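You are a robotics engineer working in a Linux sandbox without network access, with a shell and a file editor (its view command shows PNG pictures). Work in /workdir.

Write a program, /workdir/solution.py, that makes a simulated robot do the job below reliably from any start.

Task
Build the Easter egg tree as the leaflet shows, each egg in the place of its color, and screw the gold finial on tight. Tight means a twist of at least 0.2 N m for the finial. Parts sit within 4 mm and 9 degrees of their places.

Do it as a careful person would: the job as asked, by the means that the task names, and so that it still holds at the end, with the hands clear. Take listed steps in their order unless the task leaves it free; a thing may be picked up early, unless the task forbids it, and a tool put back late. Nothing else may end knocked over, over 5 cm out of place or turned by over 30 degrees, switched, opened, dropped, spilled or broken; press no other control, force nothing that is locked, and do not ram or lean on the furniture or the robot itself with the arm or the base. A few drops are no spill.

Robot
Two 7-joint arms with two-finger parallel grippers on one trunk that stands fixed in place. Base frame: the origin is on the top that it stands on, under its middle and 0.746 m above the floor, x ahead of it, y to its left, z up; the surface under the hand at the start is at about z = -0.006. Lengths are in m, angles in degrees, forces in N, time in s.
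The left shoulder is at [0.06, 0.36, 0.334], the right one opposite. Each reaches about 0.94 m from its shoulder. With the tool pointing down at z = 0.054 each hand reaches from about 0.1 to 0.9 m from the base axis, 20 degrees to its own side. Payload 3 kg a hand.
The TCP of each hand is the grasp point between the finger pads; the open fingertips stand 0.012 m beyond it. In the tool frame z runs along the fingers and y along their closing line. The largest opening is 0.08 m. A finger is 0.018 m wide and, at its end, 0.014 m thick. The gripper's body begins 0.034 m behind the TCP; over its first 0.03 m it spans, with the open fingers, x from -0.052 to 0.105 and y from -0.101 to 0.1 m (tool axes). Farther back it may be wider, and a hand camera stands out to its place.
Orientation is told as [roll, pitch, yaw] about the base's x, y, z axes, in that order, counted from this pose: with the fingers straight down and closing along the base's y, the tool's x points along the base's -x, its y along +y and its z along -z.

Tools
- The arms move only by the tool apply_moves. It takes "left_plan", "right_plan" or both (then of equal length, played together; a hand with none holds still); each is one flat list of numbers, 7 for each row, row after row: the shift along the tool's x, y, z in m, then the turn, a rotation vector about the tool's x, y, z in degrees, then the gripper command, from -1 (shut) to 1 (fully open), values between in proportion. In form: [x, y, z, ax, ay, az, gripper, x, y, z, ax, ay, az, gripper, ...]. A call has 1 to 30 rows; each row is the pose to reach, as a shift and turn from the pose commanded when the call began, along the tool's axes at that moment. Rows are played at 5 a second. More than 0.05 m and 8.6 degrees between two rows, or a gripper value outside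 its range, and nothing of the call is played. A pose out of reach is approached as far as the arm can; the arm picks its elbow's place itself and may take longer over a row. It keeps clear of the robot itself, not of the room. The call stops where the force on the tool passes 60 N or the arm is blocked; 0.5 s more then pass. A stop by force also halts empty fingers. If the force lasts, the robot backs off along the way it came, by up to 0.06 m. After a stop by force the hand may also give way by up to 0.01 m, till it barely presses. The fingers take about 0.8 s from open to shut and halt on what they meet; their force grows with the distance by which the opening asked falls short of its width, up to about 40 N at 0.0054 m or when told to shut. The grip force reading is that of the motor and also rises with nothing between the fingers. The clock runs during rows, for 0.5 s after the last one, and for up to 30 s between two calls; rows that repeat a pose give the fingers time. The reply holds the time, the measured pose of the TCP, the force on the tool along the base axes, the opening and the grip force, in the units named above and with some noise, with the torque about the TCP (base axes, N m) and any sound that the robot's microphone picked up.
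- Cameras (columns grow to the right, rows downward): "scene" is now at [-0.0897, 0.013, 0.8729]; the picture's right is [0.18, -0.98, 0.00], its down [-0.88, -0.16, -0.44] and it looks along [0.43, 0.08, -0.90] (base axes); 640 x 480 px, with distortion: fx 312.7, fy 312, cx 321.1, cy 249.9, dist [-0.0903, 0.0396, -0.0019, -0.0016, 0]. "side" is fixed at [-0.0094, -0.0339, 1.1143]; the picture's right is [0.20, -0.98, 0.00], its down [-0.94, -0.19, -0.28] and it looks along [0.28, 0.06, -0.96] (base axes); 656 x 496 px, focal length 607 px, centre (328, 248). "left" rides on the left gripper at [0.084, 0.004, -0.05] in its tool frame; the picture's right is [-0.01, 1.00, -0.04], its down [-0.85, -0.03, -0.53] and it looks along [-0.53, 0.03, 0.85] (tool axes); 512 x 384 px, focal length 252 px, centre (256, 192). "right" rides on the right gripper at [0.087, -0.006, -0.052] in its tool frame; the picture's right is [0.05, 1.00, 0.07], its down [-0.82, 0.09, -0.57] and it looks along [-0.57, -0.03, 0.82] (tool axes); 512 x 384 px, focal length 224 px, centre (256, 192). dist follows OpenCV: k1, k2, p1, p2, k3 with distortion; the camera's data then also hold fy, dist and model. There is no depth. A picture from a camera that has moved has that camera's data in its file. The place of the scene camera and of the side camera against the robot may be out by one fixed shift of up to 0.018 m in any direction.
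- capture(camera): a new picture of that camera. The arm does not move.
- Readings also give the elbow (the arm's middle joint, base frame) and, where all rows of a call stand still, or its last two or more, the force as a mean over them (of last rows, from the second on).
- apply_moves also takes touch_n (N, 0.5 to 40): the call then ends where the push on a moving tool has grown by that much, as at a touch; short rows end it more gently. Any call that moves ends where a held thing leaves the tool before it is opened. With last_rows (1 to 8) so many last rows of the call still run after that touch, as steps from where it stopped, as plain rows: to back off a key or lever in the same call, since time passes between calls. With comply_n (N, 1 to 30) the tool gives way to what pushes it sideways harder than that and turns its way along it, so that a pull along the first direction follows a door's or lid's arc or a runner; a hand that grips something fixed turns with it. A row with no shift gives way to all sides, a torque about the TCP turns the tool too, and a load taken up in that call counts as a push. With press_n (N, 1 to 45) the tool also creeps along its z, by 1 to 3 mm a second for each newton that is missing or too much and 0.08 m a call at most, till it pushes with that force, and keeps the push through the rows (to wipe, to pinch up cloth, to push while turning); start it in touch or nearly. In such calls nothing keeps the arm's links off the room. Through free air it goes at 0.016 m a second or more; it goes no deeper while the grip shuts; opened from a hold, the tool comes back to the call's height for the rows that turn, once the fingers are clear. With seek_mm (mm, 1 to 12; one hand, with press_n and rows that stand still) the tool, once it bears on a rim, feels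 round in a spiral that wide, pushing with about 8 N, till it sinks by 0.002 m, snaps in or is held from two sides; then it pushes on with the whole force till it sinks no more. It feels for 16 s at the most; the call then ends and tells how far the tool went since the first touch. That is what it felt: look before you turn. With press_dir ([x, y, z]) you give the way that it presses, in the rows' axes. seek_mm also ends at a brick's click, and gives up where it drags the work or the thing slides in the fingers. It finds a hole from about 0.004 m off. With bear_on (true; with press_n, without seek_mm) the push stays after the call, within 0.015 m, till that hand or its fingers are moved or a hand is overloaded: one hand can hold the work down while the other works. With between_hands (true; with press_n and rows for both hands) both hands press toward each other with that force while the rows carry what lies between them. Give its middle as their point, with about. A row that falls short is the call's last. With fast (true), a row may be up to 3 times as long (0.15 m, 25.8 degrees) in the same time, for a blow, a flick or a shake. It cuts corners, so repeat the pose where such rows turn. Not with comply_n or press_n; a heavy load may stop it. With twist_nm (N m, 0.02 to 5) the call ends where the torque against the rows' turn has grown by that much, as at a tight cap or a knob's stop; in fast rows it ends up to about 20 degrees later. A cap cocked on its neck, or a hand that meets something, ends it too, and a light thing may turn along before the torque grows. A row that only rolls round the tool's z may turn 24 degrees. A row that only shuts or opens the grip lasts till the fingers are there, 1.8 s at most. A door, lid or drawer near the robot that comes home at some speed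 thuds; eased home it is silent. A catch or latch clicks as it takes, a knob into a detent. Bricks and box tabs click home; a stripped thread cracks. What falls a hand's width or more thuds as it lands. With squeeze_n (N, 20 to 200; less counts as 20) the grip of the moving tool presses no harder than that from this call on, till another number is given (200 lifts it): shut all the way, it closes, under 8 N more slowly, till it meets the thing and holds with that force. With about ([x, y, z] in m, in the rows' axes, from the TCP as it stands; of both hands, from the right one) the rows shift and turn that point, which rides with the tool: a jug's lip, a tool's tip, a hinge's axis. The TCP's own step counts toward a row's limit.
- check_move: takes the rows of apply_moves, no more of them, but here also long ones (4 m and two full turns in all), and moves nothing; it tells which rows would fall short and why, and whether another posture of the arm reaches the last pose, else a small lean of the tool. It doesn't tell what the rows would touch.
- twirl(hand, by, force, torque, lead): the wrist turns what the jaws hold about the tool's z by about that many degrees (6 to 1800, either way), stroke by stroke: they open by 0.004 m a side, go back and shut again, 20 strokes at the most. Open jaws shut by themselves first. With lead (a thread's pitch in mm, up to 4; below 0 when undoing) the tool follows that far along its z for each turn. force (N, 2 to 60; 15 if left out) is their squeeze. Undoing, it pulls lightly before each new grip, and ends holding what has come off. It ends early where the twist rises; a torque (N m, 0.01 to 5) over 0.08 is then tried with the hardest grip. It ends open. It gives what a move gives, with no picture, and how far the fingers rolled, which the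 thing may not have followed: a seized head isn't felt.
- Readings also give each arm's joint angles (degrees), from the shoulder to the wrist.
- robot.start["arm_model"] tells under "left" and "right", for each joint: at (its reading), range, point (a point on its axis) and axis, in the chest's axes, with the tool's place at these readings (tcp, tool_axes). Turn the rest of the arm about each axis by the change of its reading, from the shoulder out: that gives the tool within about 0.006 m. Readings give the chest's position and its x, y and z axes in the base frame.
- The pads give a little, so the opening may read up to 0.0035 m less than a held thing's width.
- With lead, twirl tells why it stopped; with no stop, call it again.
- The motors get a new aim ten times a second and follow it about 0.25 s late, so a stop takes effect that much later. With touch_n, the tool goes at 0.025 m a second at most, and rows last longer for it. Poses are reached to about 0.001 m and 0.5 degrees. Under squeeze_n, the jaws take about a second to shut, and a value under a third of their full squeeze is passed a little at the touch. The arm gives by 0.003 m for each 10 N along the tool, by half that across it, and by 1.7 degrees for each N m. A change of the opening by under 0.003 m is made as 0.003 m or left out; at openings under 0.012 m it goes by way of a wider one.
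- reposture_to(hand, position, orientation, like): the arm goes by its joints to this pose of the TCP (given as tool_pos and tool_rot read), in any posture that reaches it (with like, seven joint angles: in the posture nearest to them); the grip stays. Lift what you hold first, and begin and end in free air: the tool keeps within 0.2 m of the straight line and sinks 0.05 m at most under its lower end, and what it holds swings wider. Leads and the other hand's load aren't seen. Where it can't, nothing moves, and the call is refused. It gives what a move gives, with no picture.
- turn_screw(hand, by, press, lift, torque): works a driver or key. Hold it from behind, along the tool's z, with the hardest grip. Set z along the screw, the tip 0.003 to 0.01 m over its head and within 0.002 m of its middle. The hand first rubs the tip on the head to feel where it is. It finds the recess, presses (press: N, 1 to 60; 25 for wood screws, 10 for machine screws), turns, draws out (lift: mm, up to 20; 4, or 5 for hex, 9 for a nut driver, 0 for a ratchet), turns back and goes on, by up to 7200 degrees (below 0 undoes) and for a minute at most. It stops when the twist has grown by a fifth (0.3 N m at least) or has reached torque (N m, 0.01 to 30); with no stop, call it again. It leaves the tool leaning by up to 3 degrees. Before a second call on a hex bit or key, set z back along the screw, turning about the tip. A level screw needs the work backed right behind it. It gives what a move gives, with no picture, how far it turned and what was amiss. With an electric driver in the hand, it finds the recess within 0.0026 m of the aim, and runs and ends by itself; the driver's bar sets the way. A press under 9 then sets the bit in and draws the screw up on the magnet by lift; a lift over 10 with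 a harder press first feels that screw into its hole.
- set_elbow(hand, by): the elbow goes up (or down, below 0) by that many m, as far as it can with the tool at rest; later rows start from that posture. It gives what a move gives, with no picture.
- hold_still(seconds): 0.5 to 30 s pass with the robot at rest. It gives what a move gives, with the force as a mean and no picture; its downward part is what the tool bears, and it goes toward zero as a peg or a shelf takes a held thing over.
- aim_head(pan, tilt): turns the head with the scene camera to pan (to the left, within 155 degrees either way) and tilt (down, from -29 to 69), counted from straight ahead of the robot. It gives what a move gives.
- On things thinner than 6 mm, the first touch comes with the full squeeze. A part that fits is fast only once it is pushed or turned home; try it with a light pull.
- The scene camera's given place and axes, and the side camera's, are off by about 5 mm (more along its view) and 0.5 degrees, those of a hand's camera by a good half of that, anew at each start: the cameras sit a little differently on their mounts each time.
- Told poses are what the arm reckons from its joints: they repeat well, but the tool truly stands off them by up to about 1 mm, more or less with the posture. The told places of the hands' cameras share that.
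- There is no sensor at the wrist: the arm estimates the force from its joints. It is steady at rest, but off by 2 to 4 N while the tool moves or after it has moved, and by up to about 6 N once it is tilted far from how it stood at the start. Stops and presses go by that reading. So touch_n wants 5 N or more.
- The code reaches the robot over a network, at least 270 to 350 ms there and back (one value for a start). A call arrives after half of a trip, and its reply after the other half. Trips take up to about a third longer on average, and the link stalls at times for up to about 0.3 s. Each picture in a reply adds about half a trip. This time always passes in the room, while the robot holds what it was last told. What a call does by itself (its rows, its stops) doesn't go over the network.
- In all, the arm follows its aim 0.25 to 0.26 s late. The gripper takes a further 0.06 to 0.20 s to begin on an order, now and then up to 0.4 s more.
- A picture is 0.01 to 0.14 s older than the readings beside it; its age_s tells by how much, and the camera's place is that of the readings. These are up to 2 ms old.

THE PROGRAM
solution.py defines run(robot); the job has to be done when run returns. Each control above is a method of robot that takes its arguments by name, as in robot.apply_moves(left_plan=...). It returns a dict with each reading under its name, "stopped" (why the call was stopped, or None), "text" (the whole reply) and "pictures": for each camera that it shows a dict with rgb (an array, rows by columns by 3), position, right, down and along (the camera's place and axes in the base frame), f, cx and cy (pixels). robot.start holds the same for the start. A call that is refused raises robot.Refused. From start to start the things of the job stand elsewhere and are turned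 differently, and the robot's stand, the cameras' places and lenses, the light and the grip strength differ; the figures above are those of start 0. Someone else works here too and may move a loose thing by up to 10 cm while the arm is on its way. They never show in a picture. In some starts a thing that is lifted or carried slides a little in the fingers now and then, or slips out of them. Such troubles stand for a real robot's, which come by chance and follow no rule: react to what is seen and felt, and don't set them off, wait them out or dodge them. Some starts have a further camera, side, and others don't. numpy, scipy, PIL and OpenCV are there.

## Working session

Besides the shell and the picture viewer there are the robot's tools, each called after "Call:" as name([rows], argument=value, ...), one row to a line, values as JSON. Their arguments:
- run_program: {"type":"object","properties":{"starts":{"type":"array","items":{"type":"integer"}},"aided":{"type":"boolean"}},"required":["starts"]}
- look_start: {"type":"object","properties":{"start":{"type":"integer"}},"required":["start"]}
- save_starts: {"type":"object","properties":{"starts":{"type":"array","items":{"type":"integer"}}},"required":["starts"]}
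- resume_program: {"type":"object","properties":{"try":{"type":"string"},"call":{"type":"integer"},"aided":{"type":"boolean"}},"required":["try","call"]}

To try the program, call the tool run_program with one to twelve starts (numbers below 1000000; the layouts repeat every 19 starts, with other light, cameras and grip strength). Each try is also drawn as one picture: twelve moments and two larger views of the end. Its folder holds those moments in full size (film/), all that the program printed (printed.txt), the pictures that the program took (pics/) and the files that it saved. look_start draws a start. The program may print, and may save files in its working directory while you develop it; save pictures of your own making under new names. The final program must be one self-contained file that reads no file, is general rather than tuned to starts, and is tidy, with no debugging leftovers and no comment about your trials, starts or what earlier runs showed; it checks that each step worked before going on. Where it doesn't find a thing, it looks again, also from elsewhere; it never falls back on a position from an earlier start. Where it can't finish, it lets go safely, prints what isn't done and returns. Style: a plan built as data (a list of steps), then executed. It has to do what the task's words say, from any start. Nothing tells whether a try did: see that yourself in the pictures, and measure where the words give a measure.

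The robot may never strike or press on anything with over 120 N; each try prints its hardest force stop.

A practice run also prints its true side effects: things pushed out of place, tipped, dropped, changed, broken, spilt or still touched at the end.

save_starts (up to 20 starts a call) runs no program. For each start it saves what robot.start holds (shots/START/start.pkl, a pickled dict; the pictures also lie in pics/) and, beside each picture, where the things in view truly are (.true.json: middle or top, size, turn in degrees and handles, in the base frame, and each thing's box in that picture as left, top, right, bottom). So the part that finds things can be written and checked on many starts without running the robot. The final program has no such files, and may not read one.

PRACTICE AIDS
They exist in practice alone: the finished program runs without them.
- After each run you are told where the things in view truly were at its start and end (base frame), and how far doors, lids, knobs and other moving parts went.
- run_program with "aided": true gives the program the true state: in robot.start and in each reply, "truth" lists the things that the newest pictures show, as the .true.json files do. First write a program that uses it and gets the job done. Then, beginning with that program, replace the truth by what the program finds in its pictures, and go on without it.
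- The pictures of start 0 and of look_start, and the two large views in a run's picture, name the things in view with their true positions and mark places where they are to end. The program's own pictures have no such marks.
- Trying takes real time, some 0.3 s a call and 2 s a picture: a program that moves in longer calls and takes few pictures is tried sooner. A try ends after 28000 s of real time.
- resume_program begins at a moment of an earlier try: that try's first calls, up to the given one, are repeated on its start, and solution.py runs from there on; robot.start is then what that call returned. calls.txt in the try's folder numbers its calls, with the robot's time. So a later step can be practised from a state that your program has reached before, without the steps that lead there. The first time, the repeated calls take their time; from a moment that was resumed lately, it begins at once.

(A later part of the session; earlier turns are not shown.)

```bash
cd /workdir && wc -l src/*.py && cat src/p0_head.py src/p1_arm.py
```

```text
   134 src/p0_head.py
   551 src/p1_arm.py
   166 src/p2_picture.py
   152 src/p3_shapes.py
   132 src/p4_fit.py
   266 src/p5_bench.py
   178 src/p6_eyes.py
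   427 src/p7_hands.py
   273 src/p8_job.py
  2279 total
"""Builds the Easter egg tree that the leaflet shows."""
import functools
import itertools
from contextlib import contextmanager
from dataclasses import dataclass, field

import cv2
import numpy as np
from scipy.interpolate import CubicSpline
from scipy.optimize import least_squares, linear_sum_assignment
from scipy.sparse.csgraph import dijkstra
from scipy.spatial.distance import cdist
from scipy.spatial.transform import Rotation

MM = 0.001
EX, EY, EZ = np.eye(3)
SIDES = ("left", "right")


class Trouble(Exception):
    """A step did not work as it was meant to."""


# ---------------------------------------------------------------- geometry

def unit(v):
    return np.asarray(v, float) / (length(v)[..., None] + 1e-12)


def length(v):
    return np.sqrt(np.einsum("...i,...i->...", v, v))


def turn(axis, degrees):
    return Rotation.from_rotvec(unit(axis) * np.radians(degrees)).as_matrix()


def rotvec(matrix):
    return Rotation.from_matrix(matrix).as_rotvec()


def angle_between(a, b):
    return float(np.degrees(np.arccos(np.clip(unit(a) @ unit(b), -1, 1))))


def swing(a, b):
    """The smallest rotation that takes direction a to direction b."""
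    axis = np.cross(a, b)
    if length(axis) < 1e-9:
        axis = np.cross(a, EX if abs(unit(a)[0]) < 0.9 else EY)
    return turn(axis, angle_between(a, b))


def heading(v):
    return float(np.degrees(np.arctan2(v[1], v[0])))


def level(degrees):
    """The horizontal direction with this heading."""
    return turn(EZ, degrees)[:, 0]


def wrap(degrees, period=360.0):
    return (degrees + period / 2) % period - period / 2


class Pose:
    """A rigid placement: the axes as the columns of R, and the origin p."""

    def __init__(self, R=None, p=(0, 0, 0)):
        self.R = np.eye(3) if R is None else np.asarray(R, float)
        self.p = np.array(p, float)

    def __matmul__(self, other):
        return Pose(self.R @ other.R, self.R @ other.p + self.p)

    def __call__(self, points):
        return np.asarray(points, float) @ self.R.T + self.p

    def local(self, points):
        return (np.asarray(points, float) - self.p) @ self.R

    def shifted(self, by):
        return Pose(self.R, self.p + by)

    def nudged(self, six):
        """Shifted and turned along its own axes (m, then radians)."""
        return self @ Pose(Rotation.from_rotvec(six[3:6]).as_matrix(), six[:3])

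    def turned_about(self, point, rotation):
        return Pose(rotation @ self.R, point + rotation @ (self.p - point))

    def angle_to(self, other):
        return float(np.degrees(length(rotvec(self.R.T @ other.R))))

    def toward(self, other, share):
        step = self.inv @ other
        return self.nudged(np.r_[step.p, rotvec(step.R)] * share)

    @property
    def inv(self):
        return Pose(self.R.T, -self.R.T @ self.p)

    @property
    def x(self):
        return self.R[:, 0]

    @property
    def y(self):
        return self.R[:, 1]

    @property
    def z(self):
        return self.R[:, 2]


DOWN = np.diag([-1.0, 1.0, -1.0])


def tool_axes(yaw, tilt=0.0):
    """Fingers down, the camera looking along yaw; a positive tilt raises the camera."""
    return turn(EZ, yaw) @ turn(EY, tilt) @ DOWN


def told_tool(reply, side):
    angles = reply[side + "_tool_rot"]
    return Pose(Rotation.from_euler("xyz", angles, degrees=True).as_matrix() @ DOWN, reply[side + "_tool_pos"])


def told_camera(data):
    axes = np.stack([data["right"], data["down"], data["along"]], 1)
    return Pose(Rotation.from_matrix(axes).as_matrix(), data["position"])


# ---------------------------------------------------------------- obstacles

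def chain(a, b, radius, spacing=None):
    """Balls (x, y, z, radius) strung from a to b."""
    a, b = np.asarray(a, float), np.asarray(b, float)
    count = int(np.ceil(length(b - a) / (spacing or radius))) + 1
    return np.c_[np.linspace(a, b, count), np.full(count, radius)]


def placed(pose, balls):
    return np.c_[pose(balls[:, :3]), balls[:, 3]]


class Box:
    SIGNS = np.array(list(itertools.product((-1, 1), repeat=3)))

    def __init__(self, low, high, pose=None):
        pose = (pose or Pose()) @ Pose(p=np.add(low, high) / 2)
        half = np.abs(np.subtract(high, low)) / 2
        self.corners = pose(self.SIGNS * half)
        self.slabs = np.column_stack([pose.R.T, pose.p @ pose.R, half])


def box_gap(boxes, points):
    """Distance of each point from the nearest of the boxes."""
    slabs = np.vstack([np.zeros((0, 5))] + [box.slabs for box in boxes])
    flat = points.reshape(-1, 3)
    over = (np.abs(slabs[:, :3] @ flat.T - slabs[:, 3:4]) - slabs[:, 4:]).reshape(len(boxes), 3, len(flat))
    gaps = np.sqrt((np.maximum(over, 0) ** 2).sum(1)) + np.minimum(over.max(1), 0)
    return gaps.min(0, initial=1).reshape(points.shape[:-1])


NO_BALLS = np.zeros((0, 4))


class Obstacles:
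    def __init__(self, boxes=(), balls=()):
        self.boxes = list(boxes)
        self.balls = np.vstack([NO_BALLS, *balls])

    def __add__(self, other):
        return Obstacles(self.boxes + other.boxes, [self.balls, other.balls])

    def near(self, points, reach):
        flat = points.reshape(-1, 3)
        span = reach + self.balls[:, 3:]
        return self.balls[((self.balls[:, :3] > flat.min(0) - span) & (self.balls[:, :3] < flat.max(0) + span)).all(1)]

    def gap(self, points, reach=0.15):
        """Distance of each point from the nearest obstacle."""
        gap, balls = box_gap(self.boxes, points), self.near(points, reach)
        if len(balls):
            apart = cdist(balls[:, :3], points.reshape(-1, 3))
            apart -= balls[:, 3:]
            gap = np.minimum(gap, apart.min(0).reshape(gap.shape))
        return gap


# ---------------------------------------------------------------- the robot's shape

def about(axis, angles):
    """Rotations about the y (1) or z (2) axis, one for each angle."""
    i, j = (2, 0) if axis == 1 else (0, 1)
    R = np.zeros((len(angles), 3, 3))
    R[:, axis, axis] = 1
    R[:, i, i] = R[:, j, j] = np.cos(angles)
    R[:, j, i] = np.sin(angles)
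    R[:, i, j] = -R[:, j, i]
    return R


class Linkage:
    """One arm's kinematics and bulk. The left arm is the right one's mirror image."""

    CAPSULES = (  # link, one end, other end, radius; in the axes of the link
        (0, (0, -0.075, 0), (0, 0.075, 0), 0.058),
        (1, (0, 0, 0.05), (0, 0, 0.27), 0.062),
        (2, (0, -0.056, 0), (0, 0.056, 0), 0.058),
        (2, (-0.05, -0.03, 0.04), (-0.0825, 0, 0.17), 0.06),
        (3, (0, 0.04, -0.2), (0, 0.085, -0.12), 0.042),
        (3, (0, 0.088, -0.09), (0, 0.085, -0.04), 0.046),
        (3, (0, 0, 0), (0, 0.08, 0), 0.053),
        (4, (-0.088, 0, -0.038), (-0.088, 0, 0.07), 0.048),
    )
    SHOULDER_BALLS, WRIST_BALLS = 6, 7

    def __init__(self, start, side):
        model = start["arm_model"][side]
        points = np.array(model["point"])
        self.mirror = np.diag([1.0, 1.0 if side == "right" else -1.0, 1.0])
        self.low, self.high = np.radians(model["range"]).T
        self.shoulder = points[0] + start["chest position"]
        self.upper = length(points[2] - points[1])
        self.crank = length(points[3] - points[2])
        self.fore = np.sqrt(length(points[4] - points[3]) ** 2 - self.crank ** 2)
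        reach = np.array(model["tcp"]) - points[4]
        along = abs(reach @ unit(model["axis"][6]))
        self.wrist_to_tool = np.array([-np.sqrt(reach @ reach - along ** 2), 0, along])
        self.bulk = [(link, chain(a, b, radius, 0.045)) for link, a, b, radius in self.CAPSULES]
        self.radii = np.concatenate([balls[:, 3] for _, balls in self.bulk])
        self.owners = np.concatenate([np.full(len(balls), link) for link, balls in self.bulk])
        foot = self.shoulder * [1, 1, 0]
        self.column = np.vstack([chain(foot, self.shoulder, 0.062, 0.03), chain(foot, foot + 0.06 * EZ, 0.076, 0.03),
                                 chain(foot + [-0.04, 0, 0.03], foot + [-0.08, 0, 0.03], 0.095)])

    def links(self, q):
        """Axes and origins of the links and the tool, for the right arm and from its shoulder."""
        q = np.atleast_2d(q)
        zero = np.zeros((len(q), 3))
        first = about(2, q[:, 0])
        upper = first @ about(1, q[:, 1]) @ about(2, q[:, 2])
        elbow = upper @ [self.crank, 0, self.upper]
        lower = upper @ about(1, q[:, 3])
        wrist = elbow + lower @ [-self.crank, 0, self.fore]
        fore = lower @ about(2, q[:, 4])
        last = fore @ about(1, q[:, 5])
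        return [(first, zero), (upper, zero), (lower, elbow), (fore, wrist), (last, wrist),
                (last @ about(2, q[:, 6]), wrist + last @ self.wrist_to_tool)]

    def tools(self, q):
        R, p = self.links(q)[-1]
        return self.mirror @ R @ self.mirror, p @ self.mirror + self.shoulder

    def tool(self, q):
        R, p = self.tools(q)
        return Pose(R[0], p[0])

    def centres(self, q):
        links = self.links(q)
        found = [links[k][1][:, None] + balls[:, :3] @ links[k][0].transpose(0, 2, 1) for k, balls in self.bulk]
        return np.concatenate(found, 1) @ self.mirror + self.shoulder

    def fold_gap(self, centres):
        """Room between the shoulder and the forearm."""
        shoulder, forearm = self.owners == 0, self.owners >= 3
        apart = length(centres[:, shoulder, None] - centres[:, None, forearm])
        return (apart - self.radii[shoulder, None] - self.radii[forearm]).min((1, 2))

    def slack(self, q):
        """Degrees left to the nearest joint limit."""
        return np.degrees(np.minimum(q - self.low, self.high - q).min(-1))

    def solutions(self, pose):
        """All postures that reach a pose, sampled along the last joint."""
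        q7 = np.tile(np.arange(self.low[6], self.high[6], np.radians(0.75)), 2)
        last = self.mirror @ pose.R @ self.mirror @ about(2, -q7)
        wrist = (pose.p - self.shoulder) @ self.mirror - last @ self.wrist_to_tool
        a, b = np.hypot(self.upper, self.crank), np.hypot(self.fore, self.crank)
        with np.errstate(invalid="ignore", divide="ignore"):
            q4 = np.arccos(((wrist ** 2).sum(1) - a * a - b * b) / (2 * a * b))
            q4 += np.arctan2(self.crank, self.upper) + np.arctan2(self.crank, self.fore)
            u = -(about(1, -q4) @ [self.crank, 0, self.upper] + [-self.crank, 0, self.fore])
            v = -np.einsum("nji,nj->ni", last, wrist)
            spread = np.arccos(u[:, 2] / np.hypot(v[:, 0], v[:, 2])) * np.repeat([1, -1], len(q7) // 2)
        q6 = wrap(np.arctan2(-v[:, 0], v[:, 2]) + spread, 2 * np.pi)
        q5 = np.arctan2(0, u[:, 0]) - np.arctan2(v[:, 1], v[:, 0] * np.cos(q6) + v[:, 2] * np.sin(q6))
        upper = last @ about(1, -q6) @ about(2, -q5) @ about(1, -q4)
        found = []
        for sign in (1, -1):
            q1 = np.arctan2(sign * upper[:, 1, 2], sign * upper[:, 0, 2])
            q2 = sign * np.arccos(np.clip(upper[:, 2, 2], -1, 1))
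            q3 = np.arctan2(sign * upper[:, 2, 1], -sign * upper[:, 2, 0])
            found.append(np.stack([q1, q2, q3, q4, wrap(q5, 2 * np.pi), q6, q7], 1))
        q = np.vstack(found)
        q = q[np.isfinite(q).all(1)]
        return q[self.slack(q) > 1.5]

    def follow(self, q, pose):
        """The postures that least joint motion leads to from each q, and whether they get there."""
        R, p = self.mirror @ pose.R @ self.mirror, (pose.p - self.shoulder) @ self.mirror
        for _ in range(4):
            first, upper, lower, fore, last, tool = self.links(q)
            error = np.c_[p - tool[1], 0.5 * np.cross(tool[0], R[None], axis=1).sum(2)]
            axes = np.stack([first[0][..., 2], first[0][..., 1], upper[0][..., 2], lower[0][..., 1],
                             fore[0][..., 2], fore[0][..., 1], last[0][..., 2]], 1)
            pivots = np.stack([first[1]] * 3 + [lower[1], fore[1], fore[1], tool[1]], 1)
            JT = np.concatenate([np.cross(axes, tool[1][:, None] - pivots), axes], 2)
            q = q + (JT @ np.linalg.solve(JT.transpose(0, 2, 1) @ JT + 1e-5 * np.eye(6), error[..., None]))[..., 0]
        return q, np.abs(error).max(1) < 1e-3


class Hand:
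    """The gripper with its camera, as boxes in the tool's axes."""

    def __init__(self, camera, side):
        root, cube = np.array([0.022, 0, -0.088]), camera([0, 0, -0.014])
        grip_side = 1 if side == "right" else -1
        self.body = [
            Box((-0.022, -0.103, -0.1), (0.022, 0.103, -0.034)),
            Box((-0.053, -0.019, -0.082), (-0.02, 0.019, -0.044)),
            Box((-0.034, -0.034, -0.11), (0.034, 0.034, -0.08)),
            Box((-0.026, 0, -0.15), (0.026, 0.1 * grip_side, -0.1)),
            Box((-0.016, -0.016, -0.03), (0.016, 0.016, 0.001), camera),
            Box((-0.007, -0.007, 0), (0.007, 0.007, length(cube - root)), Pose(swing(EZ, cube - root), root)),
        ]
        self.balls = np.vstack([chain((0, -0.08, -0.065), (0, 0.08, -0.065), 0.045), chain((-0.035, 0, -0.062), cube, 0.028),
                                chain((0, -0.04, -0.01), (0, 0.04, -0.01), 0.03)])

    @staticmethod
    @functools.cache
    def fingers(opening):
        shapes = ((0.009, 0, 0.0145, -0.007, 0.012), (0.009, 0.003, 0.02, -0.017, -0.007),
                  (0.0105, 0.009, 0.028, -0.034, -0.017))
        return [Box((-wide, sign * (opening / 2 + inner), back), (wide, sign * (opening / 2 + outer), front))
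                for wide, inner, outer, back, front in shapes for sign in (-1, 1)]

    @staticmethod
    def gap(boxes, R, p, obstacles, reach):
        """Clearance of these boxes at each of the tool's poses."""
        corners = np.vstack([box.corners for box in boxes])
        gap = box_gap(obstacles.boxes, p[:, None] + corners @ R.transpose(0, 2, 1)).min(1)
        balls = obstacles.near(p, reach)
        offsets = balls[:, :3] - p[:, None]
        pose, ball = np.nonzero(length(offsets) - balls[:, 3] < reach)
        if len(pose):
            local = np.einsum("nj,nji->ni", offsets[pose, ball], R[pose])
            np.minimum.at(gap, pose, box_gap(boxes, local) - balls[ball, 3])
        return gap

    def body_gap(self, R, p, obstacles):
        return self.gap(self.body, R, p, obstacles, 0.21)

    def finger_gap(self, R, p, obstacles, opening):
        return self.gap(self.fingers(opening), R, p, obstacles, 0.12)


def stacked(poses):
    return np.array([pose.R for pose in poses]), np.array([pose.p for pose in poses])


def densify(poses, step=0.02, degrees=8.0):
    dense = [poses[0]]
    for a, b in zip(poses, poses[1:]):
        count = max(1, int(np.ceil(max(length(b.p - a.p) / step, a.angle_to(b) / degrees))))
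        dense += [a.toward(b, k / count) for k in range(1, count + 1)]
    return dense


# ---------------------------------------------------------------- one arm in motion

FULL_OPENING = 0.08
TRUNK = np.vstack([chain((0, 0, -0.01), (0, 0, 0.03), 0.054, 0.01), chain((-0.01, 0, 0.05), (-0.01, 0, 0.3), 0.05, 0.02),
                   chain((-0.02, 0, 0.3), (-0.12, 0, 0.9), 0.06, 0.04)])


class Arm:
    """Plans one arm's ways clear of the room, and plays them."""

    def __init__(self, robot, side):
        self.robot, self.side, self.sign = robot, side, 1 if side == "left" else -1
        self.linkage = Linkage(robot.start, side)
        self.told_mount = told_tool(robot.start, side).inv @ told_camera(robot.start["pictures"][side])
        self.mount = self.told_mount
        self.hand = Hand(self.mount, side)
        self.other = None
        self.surroundings = Obstacles
        self.load = NO_BALLS
        self.rest = np.radians([-8 if side == "left" else 6, -30, 0, 148, 0, 62, 0])
        self.parked = self.staying = False
        self.trail = []
        self.read(robot.start)
        self.aim = self.tool
        self.grip = self.width

    # -- readings

    def read(self, reply):
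        self.reply = reply
        self.tool = told_tool(reply, self.side)
        self.q = np.radians(reply[self.side + "_joint angles"])
        self.width = reply[self.side + "_grip_width"]

    def ask(self, control, **arguments):
        """Calls a control and takes in its readings. After a stop, both tools aim at where they are."""
        reply = getattr(self.robot, control)(**arguments)
        for arm in self, self.other:
            arm.read(reply)
            if reply["stopped"]:
                arm.aim = arm.tool

    def bulk(self):
        """Balls round the arm where it is to be while the other one works."""
        q = self.q if self.staying else self.rest
        return np.vstack([np.c_[self.linkage.centres(q)[0], self.linkage.radii], self.linkage.column,
                          placed(self.linkage.tool(q), np.vstack([self.hand.balls, self.load]))])

    # -- planning

    def robot_obstacles(self):
        return Obstacles(balls=[TRUNK, self.other.bulk() + [0, 0, 0, 0.015]])

    def arm_gap(self, q, obstacles):
        centres, radii = self.linkage.centres(q), self.linkage.radii
        first, last = Linkage.SHOULDER_BALLS, -Linkage.WRIST_BALLS
        gap = ((obstacles + self.robot_obstacles()).gap(centres[:, first:]) - radii[first:]).min(1)
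        own = Obstacles(balls=[self.linkage.column]).gap(centres[:, last:]) - radii[last:]
        return np.minimum.reduce([gap, own.min(1) + 0.015, self.linkage.fold_gap(centres)])

    def hand_gaps(self, R, p, obstacles, opening, load=NO_BALLS):
        """Clearances of the hand's body, its fingers and its load, at each of the tool's poses."""
        obstacles = obstacles + self.robot_obstacles() + Obstacles(balls=[self.linkage.column])
        carried = np.ones(len(p))
        if len(load):
            carried = (obstacles.gap(p[:, None] + load[:, :3] @ R.transpose(0, 2, 1), 0.06) - load[:, 3]).min(1)
        return np.c_[self.hand.body_gap(R, p, obstacles), self.hand.finger_gap(R, p, obstacles, opening), carried]

    def awkwardness(self, q):
        degrees = np.degrees(q)
        cramped = np.maximum(0, 1 - self.linkage.slack(q) / 12) + np.maximum(0, degrees[:, 5] - 125) / 8
        twisted = (degrees[:, 2] / 90) ** 2 + (degrees[:, 4] / 140) ** 2 + ((degrees[:, 0] - 25) / 150) ** 2
        return 2 * cramped + twisted + 0.1 * np.abs(q - self.q).max(1)

    def postures(self, pose, count=8):
        """A varied handful of the least awkward postures for a pose."""
        q = self.linkage.solutions(pose)
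        q = q[np.argsort(self.awkwardness(q))]
        chosen = []
        while len(q) and len(chosen) < count:
            chosen.append(q[0])
            q = q[np.abs(q - q[0]).max(1) > np.radians(20)]
        return np.array(chosen).reshape(-1, 7)

    def posture_for(self, poses, obstacles):
        """(cost, posture at the first pose) from which the arm can go through all poses, or None."""
        first = self.postures(poses[0])
        if not len(first):
            return None
        q, fine, trail = first, np.ones(len(first), bool), [first]
        for pose in densify(poses, 0.05, 15)[1:]:
            q, arrived = self.linkage.follow(q, pose)
            fine &= arrived & (self.linkage.slack(q) > 1.5)
            trail.append(q)
        if not fine.any():
            return None
        trail = np.array(trail)[:, fine]
        gap = self.arm_gap(trail.reshape(-1, 7), obstacles).reshape(len(trail), -1).min(0)
        cost = self.awkwardness(trail.reshape(-1, 7)).reshape(len(trail), -1).max(0) + np.maximum(0, 0.05 - gap) * 40
        cost[gap < 0.012] = np.inf
        best = np.argmin(cost)
        return (cost[best], trail[0, best]) if np.isfinite(cost[best]) else None

    def gaps(self, q, obstacles):
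        """Clearances of the arm, the hand's body, the fingers and the load, in each posture."""
        hand = self.hand_gaps(*self.linkage.tools(q), obstacles, self.width, self.load)
        return np.c_[self.arm_gap(q, obstacles), hand]

    # -- moving

    def travel(self, goal):
        """Goes to a posture through free air; the other arm makes room first."""
        if not self.other.staying:
            self.other.park()
        self.parked = False
        for q in Route(self, goal, self.surroundings()).find():
            self.trail = self.trail[-8:] + [q]
            self.sweep_to(q)

    def park(self):
        if not self.parked:
            stayed, self.other.staying = self.other.staying, True
            try:
                self.travel(self.rest)
            finally:
                self.other.staying = stayed
            self.parked = True

    def sweep_to(self, goal, depth=0):
        """One straight move of the joints, halved where the robot would refuse it or correct the tool's way or lean."""
        axes, places = self.linkage.tools(np.linspace(self.q, goal, 15))
        strays = length(places - np.linspace(places[0], places[-1], 15)).max() > 0.13
        dips = places[:, 2].min() < places[[0, -1], 2].min() - 0.03
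        sways = length(axes[:, 2] - unit(np.linspace(axes[0, 2], axes[-1, 2], 15))).max() > (0.05 if len(self.load) else 0.12)
        if depth >= 3 or not (strays or dips or sways):
            pose = self.linkage.tool(goal)
            angles = Rotation.from_matrix(pose.R @ DOWN).as_euler("xyz", degrees=True)
            try:
                self.ask("reposture_to", hand=self.side, position=pose.p.tolist(), orientation=angles.tolist(),
                         like=np.degrees(goal).tolist())
                return self.arrive(pose)
            except self.robot.Refused as refusal:
                if depth >= 3:
                    raise Trouble(f"the {self.side} arm would not go: {refusal}") from None
        for part in ((self.q + goal) / 2, goal):
            self.sweep_to(part, depth + 1)

    def arrive(self, pose):
        self.check_load()
        if self.reply["stopped"] or length(self.tool.p - pose.p) > 4 * MM or self.tool.angle_to(pose) > 2:
            self.aim = self.tool
            raise Trouble(f"the {self.side} arm did not arrive: {self.reply['stopped'] or 'it fell short'}")
        self.aim = pose

    def play(self, poses, **options):
        """Plays one row for each pose; tells whether the call was stopped."""
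        command = float(np.clip(2 * self.grip / FULL_OPENING - 1, -1, 1))
        for k in range(0, len(poses), 30):
            steps = [self.aim.inv @ pose for pose in poses[k:k + 30]]
            rows = np.array([[*step.p, *np.degrees(rotvec(step.R)), command] for step in steps]).round(7)
            rows[:, 5] = np.unwrap(rows[:, 5], period=360)
            try:
                self.ask("apply_moves", **{self.side + "_plan": rows.ravel().tolist()}, **options)
            except self.robot.Refused as refusal:
                raise Trouble(f"the {self.side} arm would not move: {refusal}") from None
            self.aim = self.tool if self.reply["stopped"] else poses[k:k + 30][-1]
            self.check_load()
            if self.reply["stopped"]:
                return True
        return False

    def check_load(self):
        if len(self.load) and self.width < 7 * MM:
            self.load, self.aim = NO_BALLS, self.tool
            raise Trouble(f"the part has left the {self.side} hand")

    def move(self, *poses, step=0.03):
        """Straight moves of the tool through free air."""
        self.play(densify([self.aim, *poses], step)[1:])
        self.arrive(poses[-1])

    def trim(self, pose):
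        """Makes up for what the tool is still short of a pose."""
        for _ in range(2):
            if length(pose.p - self.tool.p) > 0.35 * MM or self.tool.angle_to(pose) > 0.6:
                self.play([self.aim @ self.tool.inv @ pose])

    def feel(self, goal, touch=6.0, step=0.005):
        """A slow straight move that ends at a touch; tells whether it did. A touch counts when it repeats."""
        for attempt in range(5):
            before = self.tool.p
            if not self.play(densify([self.aim, goal], step, 3)[1:], touch_n=touch):
                return False
            if attempt and length(self.tool.p - before) < 1.2 * MM:
                break
        return True

    def open_to(self, width):
        self.grip = width
        self.play([self.aim])

    def shut(self, squeeze):
        self.grip = 0.0
        self.play([self.aim], squeeze_n=squeeze)

    def roll_room(self, sense):
        """By how many degrees the wrist can still roll clockwise (1) or back (-1)."""
        limit = self.linkage.high[6] if sense != self.sign else self.linkage.low[6]
        return max(np.degrees(abs(limit - self.q[6])) - 35, 1)

    def roll(self, centre, degrees, advance=0.0, pace=20.0, **options):
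        """Rolls the tool about its own direction through a centre; gives the degrees that it has rolled."""
        start, before = self.aim, self.q[6]
        shares = np.linspace(0, 1, int(np.ceil(abs(degrees) / pace)) + 1)[1:]
        poses = [start.turned_about(centre, turn(start.z, share * degrees)).shifted(share * advance * start.z) for share in shares]
        return -self.sign * np.degrees(self.q[6] - before) if self.play(poses, **options) else degrees

    def twist(self):
        """The torque against a clockwise roll."""
        return -self.tool.z @ self.reply[self.side + "_wrist_torque"]


class Route:
    """Finds postures to pass through, by straight moves of the joints, from an arm's present posture to a goal."""

    WANTED = np.array([0.03, 0.022, 0.022, 0.018])  # clearances of the arm, the hand's body, the fingers and the load
    CHECKS = np.array([28, 28, 24, 24, 10, 12, 7])  # for each radian of each joint

    def __init__(self, arm, goal, obstacles):
        self.arm, self.linkage, self.obstacles, self.ends = arm, arm.linkage, obstacles, np.array([arm.q, goal])
        self.at_ends, self.caution = arm.gaps(self.ends, obstacles) - 2 * MM, 1.0

    def find(self):
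        for self.caution in 1.0, 0.4, 0.15:
            postures = [self.ends[1]] if self.passable(*self.ends) else self.by_stopovers() or self.by_groping()
            if postures:
                return postures
        raise Trouble(f"no clear way for the {self.arm.side} arm")

    def clear(self, q):
        """Which postures have room enough; less will do near ends that are tight themselves."""
        away = np.abs(q[:, None] - self.ends).max(2)
        needed = np.minimum(self.caution * self.WANTED, (self.at_ends + self.caution * 0.03 * away[..., None]).min(1))
        return (self.arm.gaps(q, self.obstacles) >= needed).all(1)

    def line(self, a, b):
        return np.linspace(a, b, int(np.abs(b - a) @ self.CHECKS) + 3)

    def passable(self, a, b):
        q = self.line(a, b)
        return self.clear(q[2::5]).all() and self.clear(q).all()

    def stopovers(self):
        """Postures that the arm has come by, and others above and between the ends."""
        found = list(self.arm.trail)
        for q in np.linspace(*self.ends, 5):
            pose = self.linkage.tool(q)
            for shift in ((0, 0, 0.05), (0, 0, 0.12), (-0.07, 0, 0.05), (0.06, 0, 0.1), (-0.09, 0, -0.04),
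                          (0, 0, 0.29 - pose.p[2]), -0.08 * pose.z):
                options = self.linkage.solutions(pose.shifted(shift))
                if len(options):
                    found.append(options[np.argmin(length(options - q))])
            found += [np.r_[np.radians([swung, -25, 0, 143, 0, 62]), q[6]] for swung in (10, 40)]
        return np.array(found)

    def by_stopovers(self):
        extra = self.stopovers()
        nodes = np.vstack([self.ends, extra[self.clear(extra)]])
        places, proven = self.linkage.tools(nodes)[1], set()
        cost = np.abs(nodes[:, None] - nodes).max(2) + 3 * length(places[:, None] - places) + 0.3
        for _ in range(150):
            _, before = dijkstra(cost, indices=0, return_predecessors=True)
            if before[1] < 0:
                break
            path = [1]
            while path[0]:
                path.insert(0, int(before[path[0]]))
            for edge in zip(path, path[1:]):
                if edge not in proven and not self.passable(nodes[edge[0]], nodes[edge[1]]):
                    cost[edge] = cost[edge[::-1]] = 0
                    break
                proven.add(edge)
            else:
                return list(nodes[path[1:]])
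        return None

    def by_groping(self):
        """Grows trails of clear moves from both ends till two of them meet."""
        low = np.maximum(self.ends.min(0) - 0.8, self.linkage.low + 0.05)
        high = np.minimum(self.ends.max(0) + 0.8, self.linkage.high - 0.05)
        trails = [[[end]] for end in self.ends]
        for k, target in enumerate(np.random.default_rng(0).uniform(low, high, (2500, 7))):
            if self.grow(trails[k % 2], target, 14) and self.grow(trails[1 - k % 2], trails[k % 2][-1][-1], None):
                out, back = trails[0][-1], trails[1][-1]
                if np.allclose(out[-1], back[-1]):
                    return self.shortened(out + back[-2::-1])
        return None

    def grow(self, trails, target, steps):
        """Extends the nearest trail toward a target; tells whether it got anywhere."""
        trail = trails[np.argmin(np.abs([trail[-1] for trail in trails] - target) @ self.CHECKS)]
        q = self.line(trail[-1], target)[1:steps]
        free = np.cumprod(self.clear(q)).sum()
        if free:
            trails.append(trail + [q[free - 1]])
        return free > 0

    def shortened(self, trail):
        postures = []
        while len(trail) > 1:
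            trail = trail[next(k for k in range(len(trail) - 1, 0, -1) if k == 1 or self.passable(trail[0], trail[k])):]
            postures.append(trail[0])
        return postures
```

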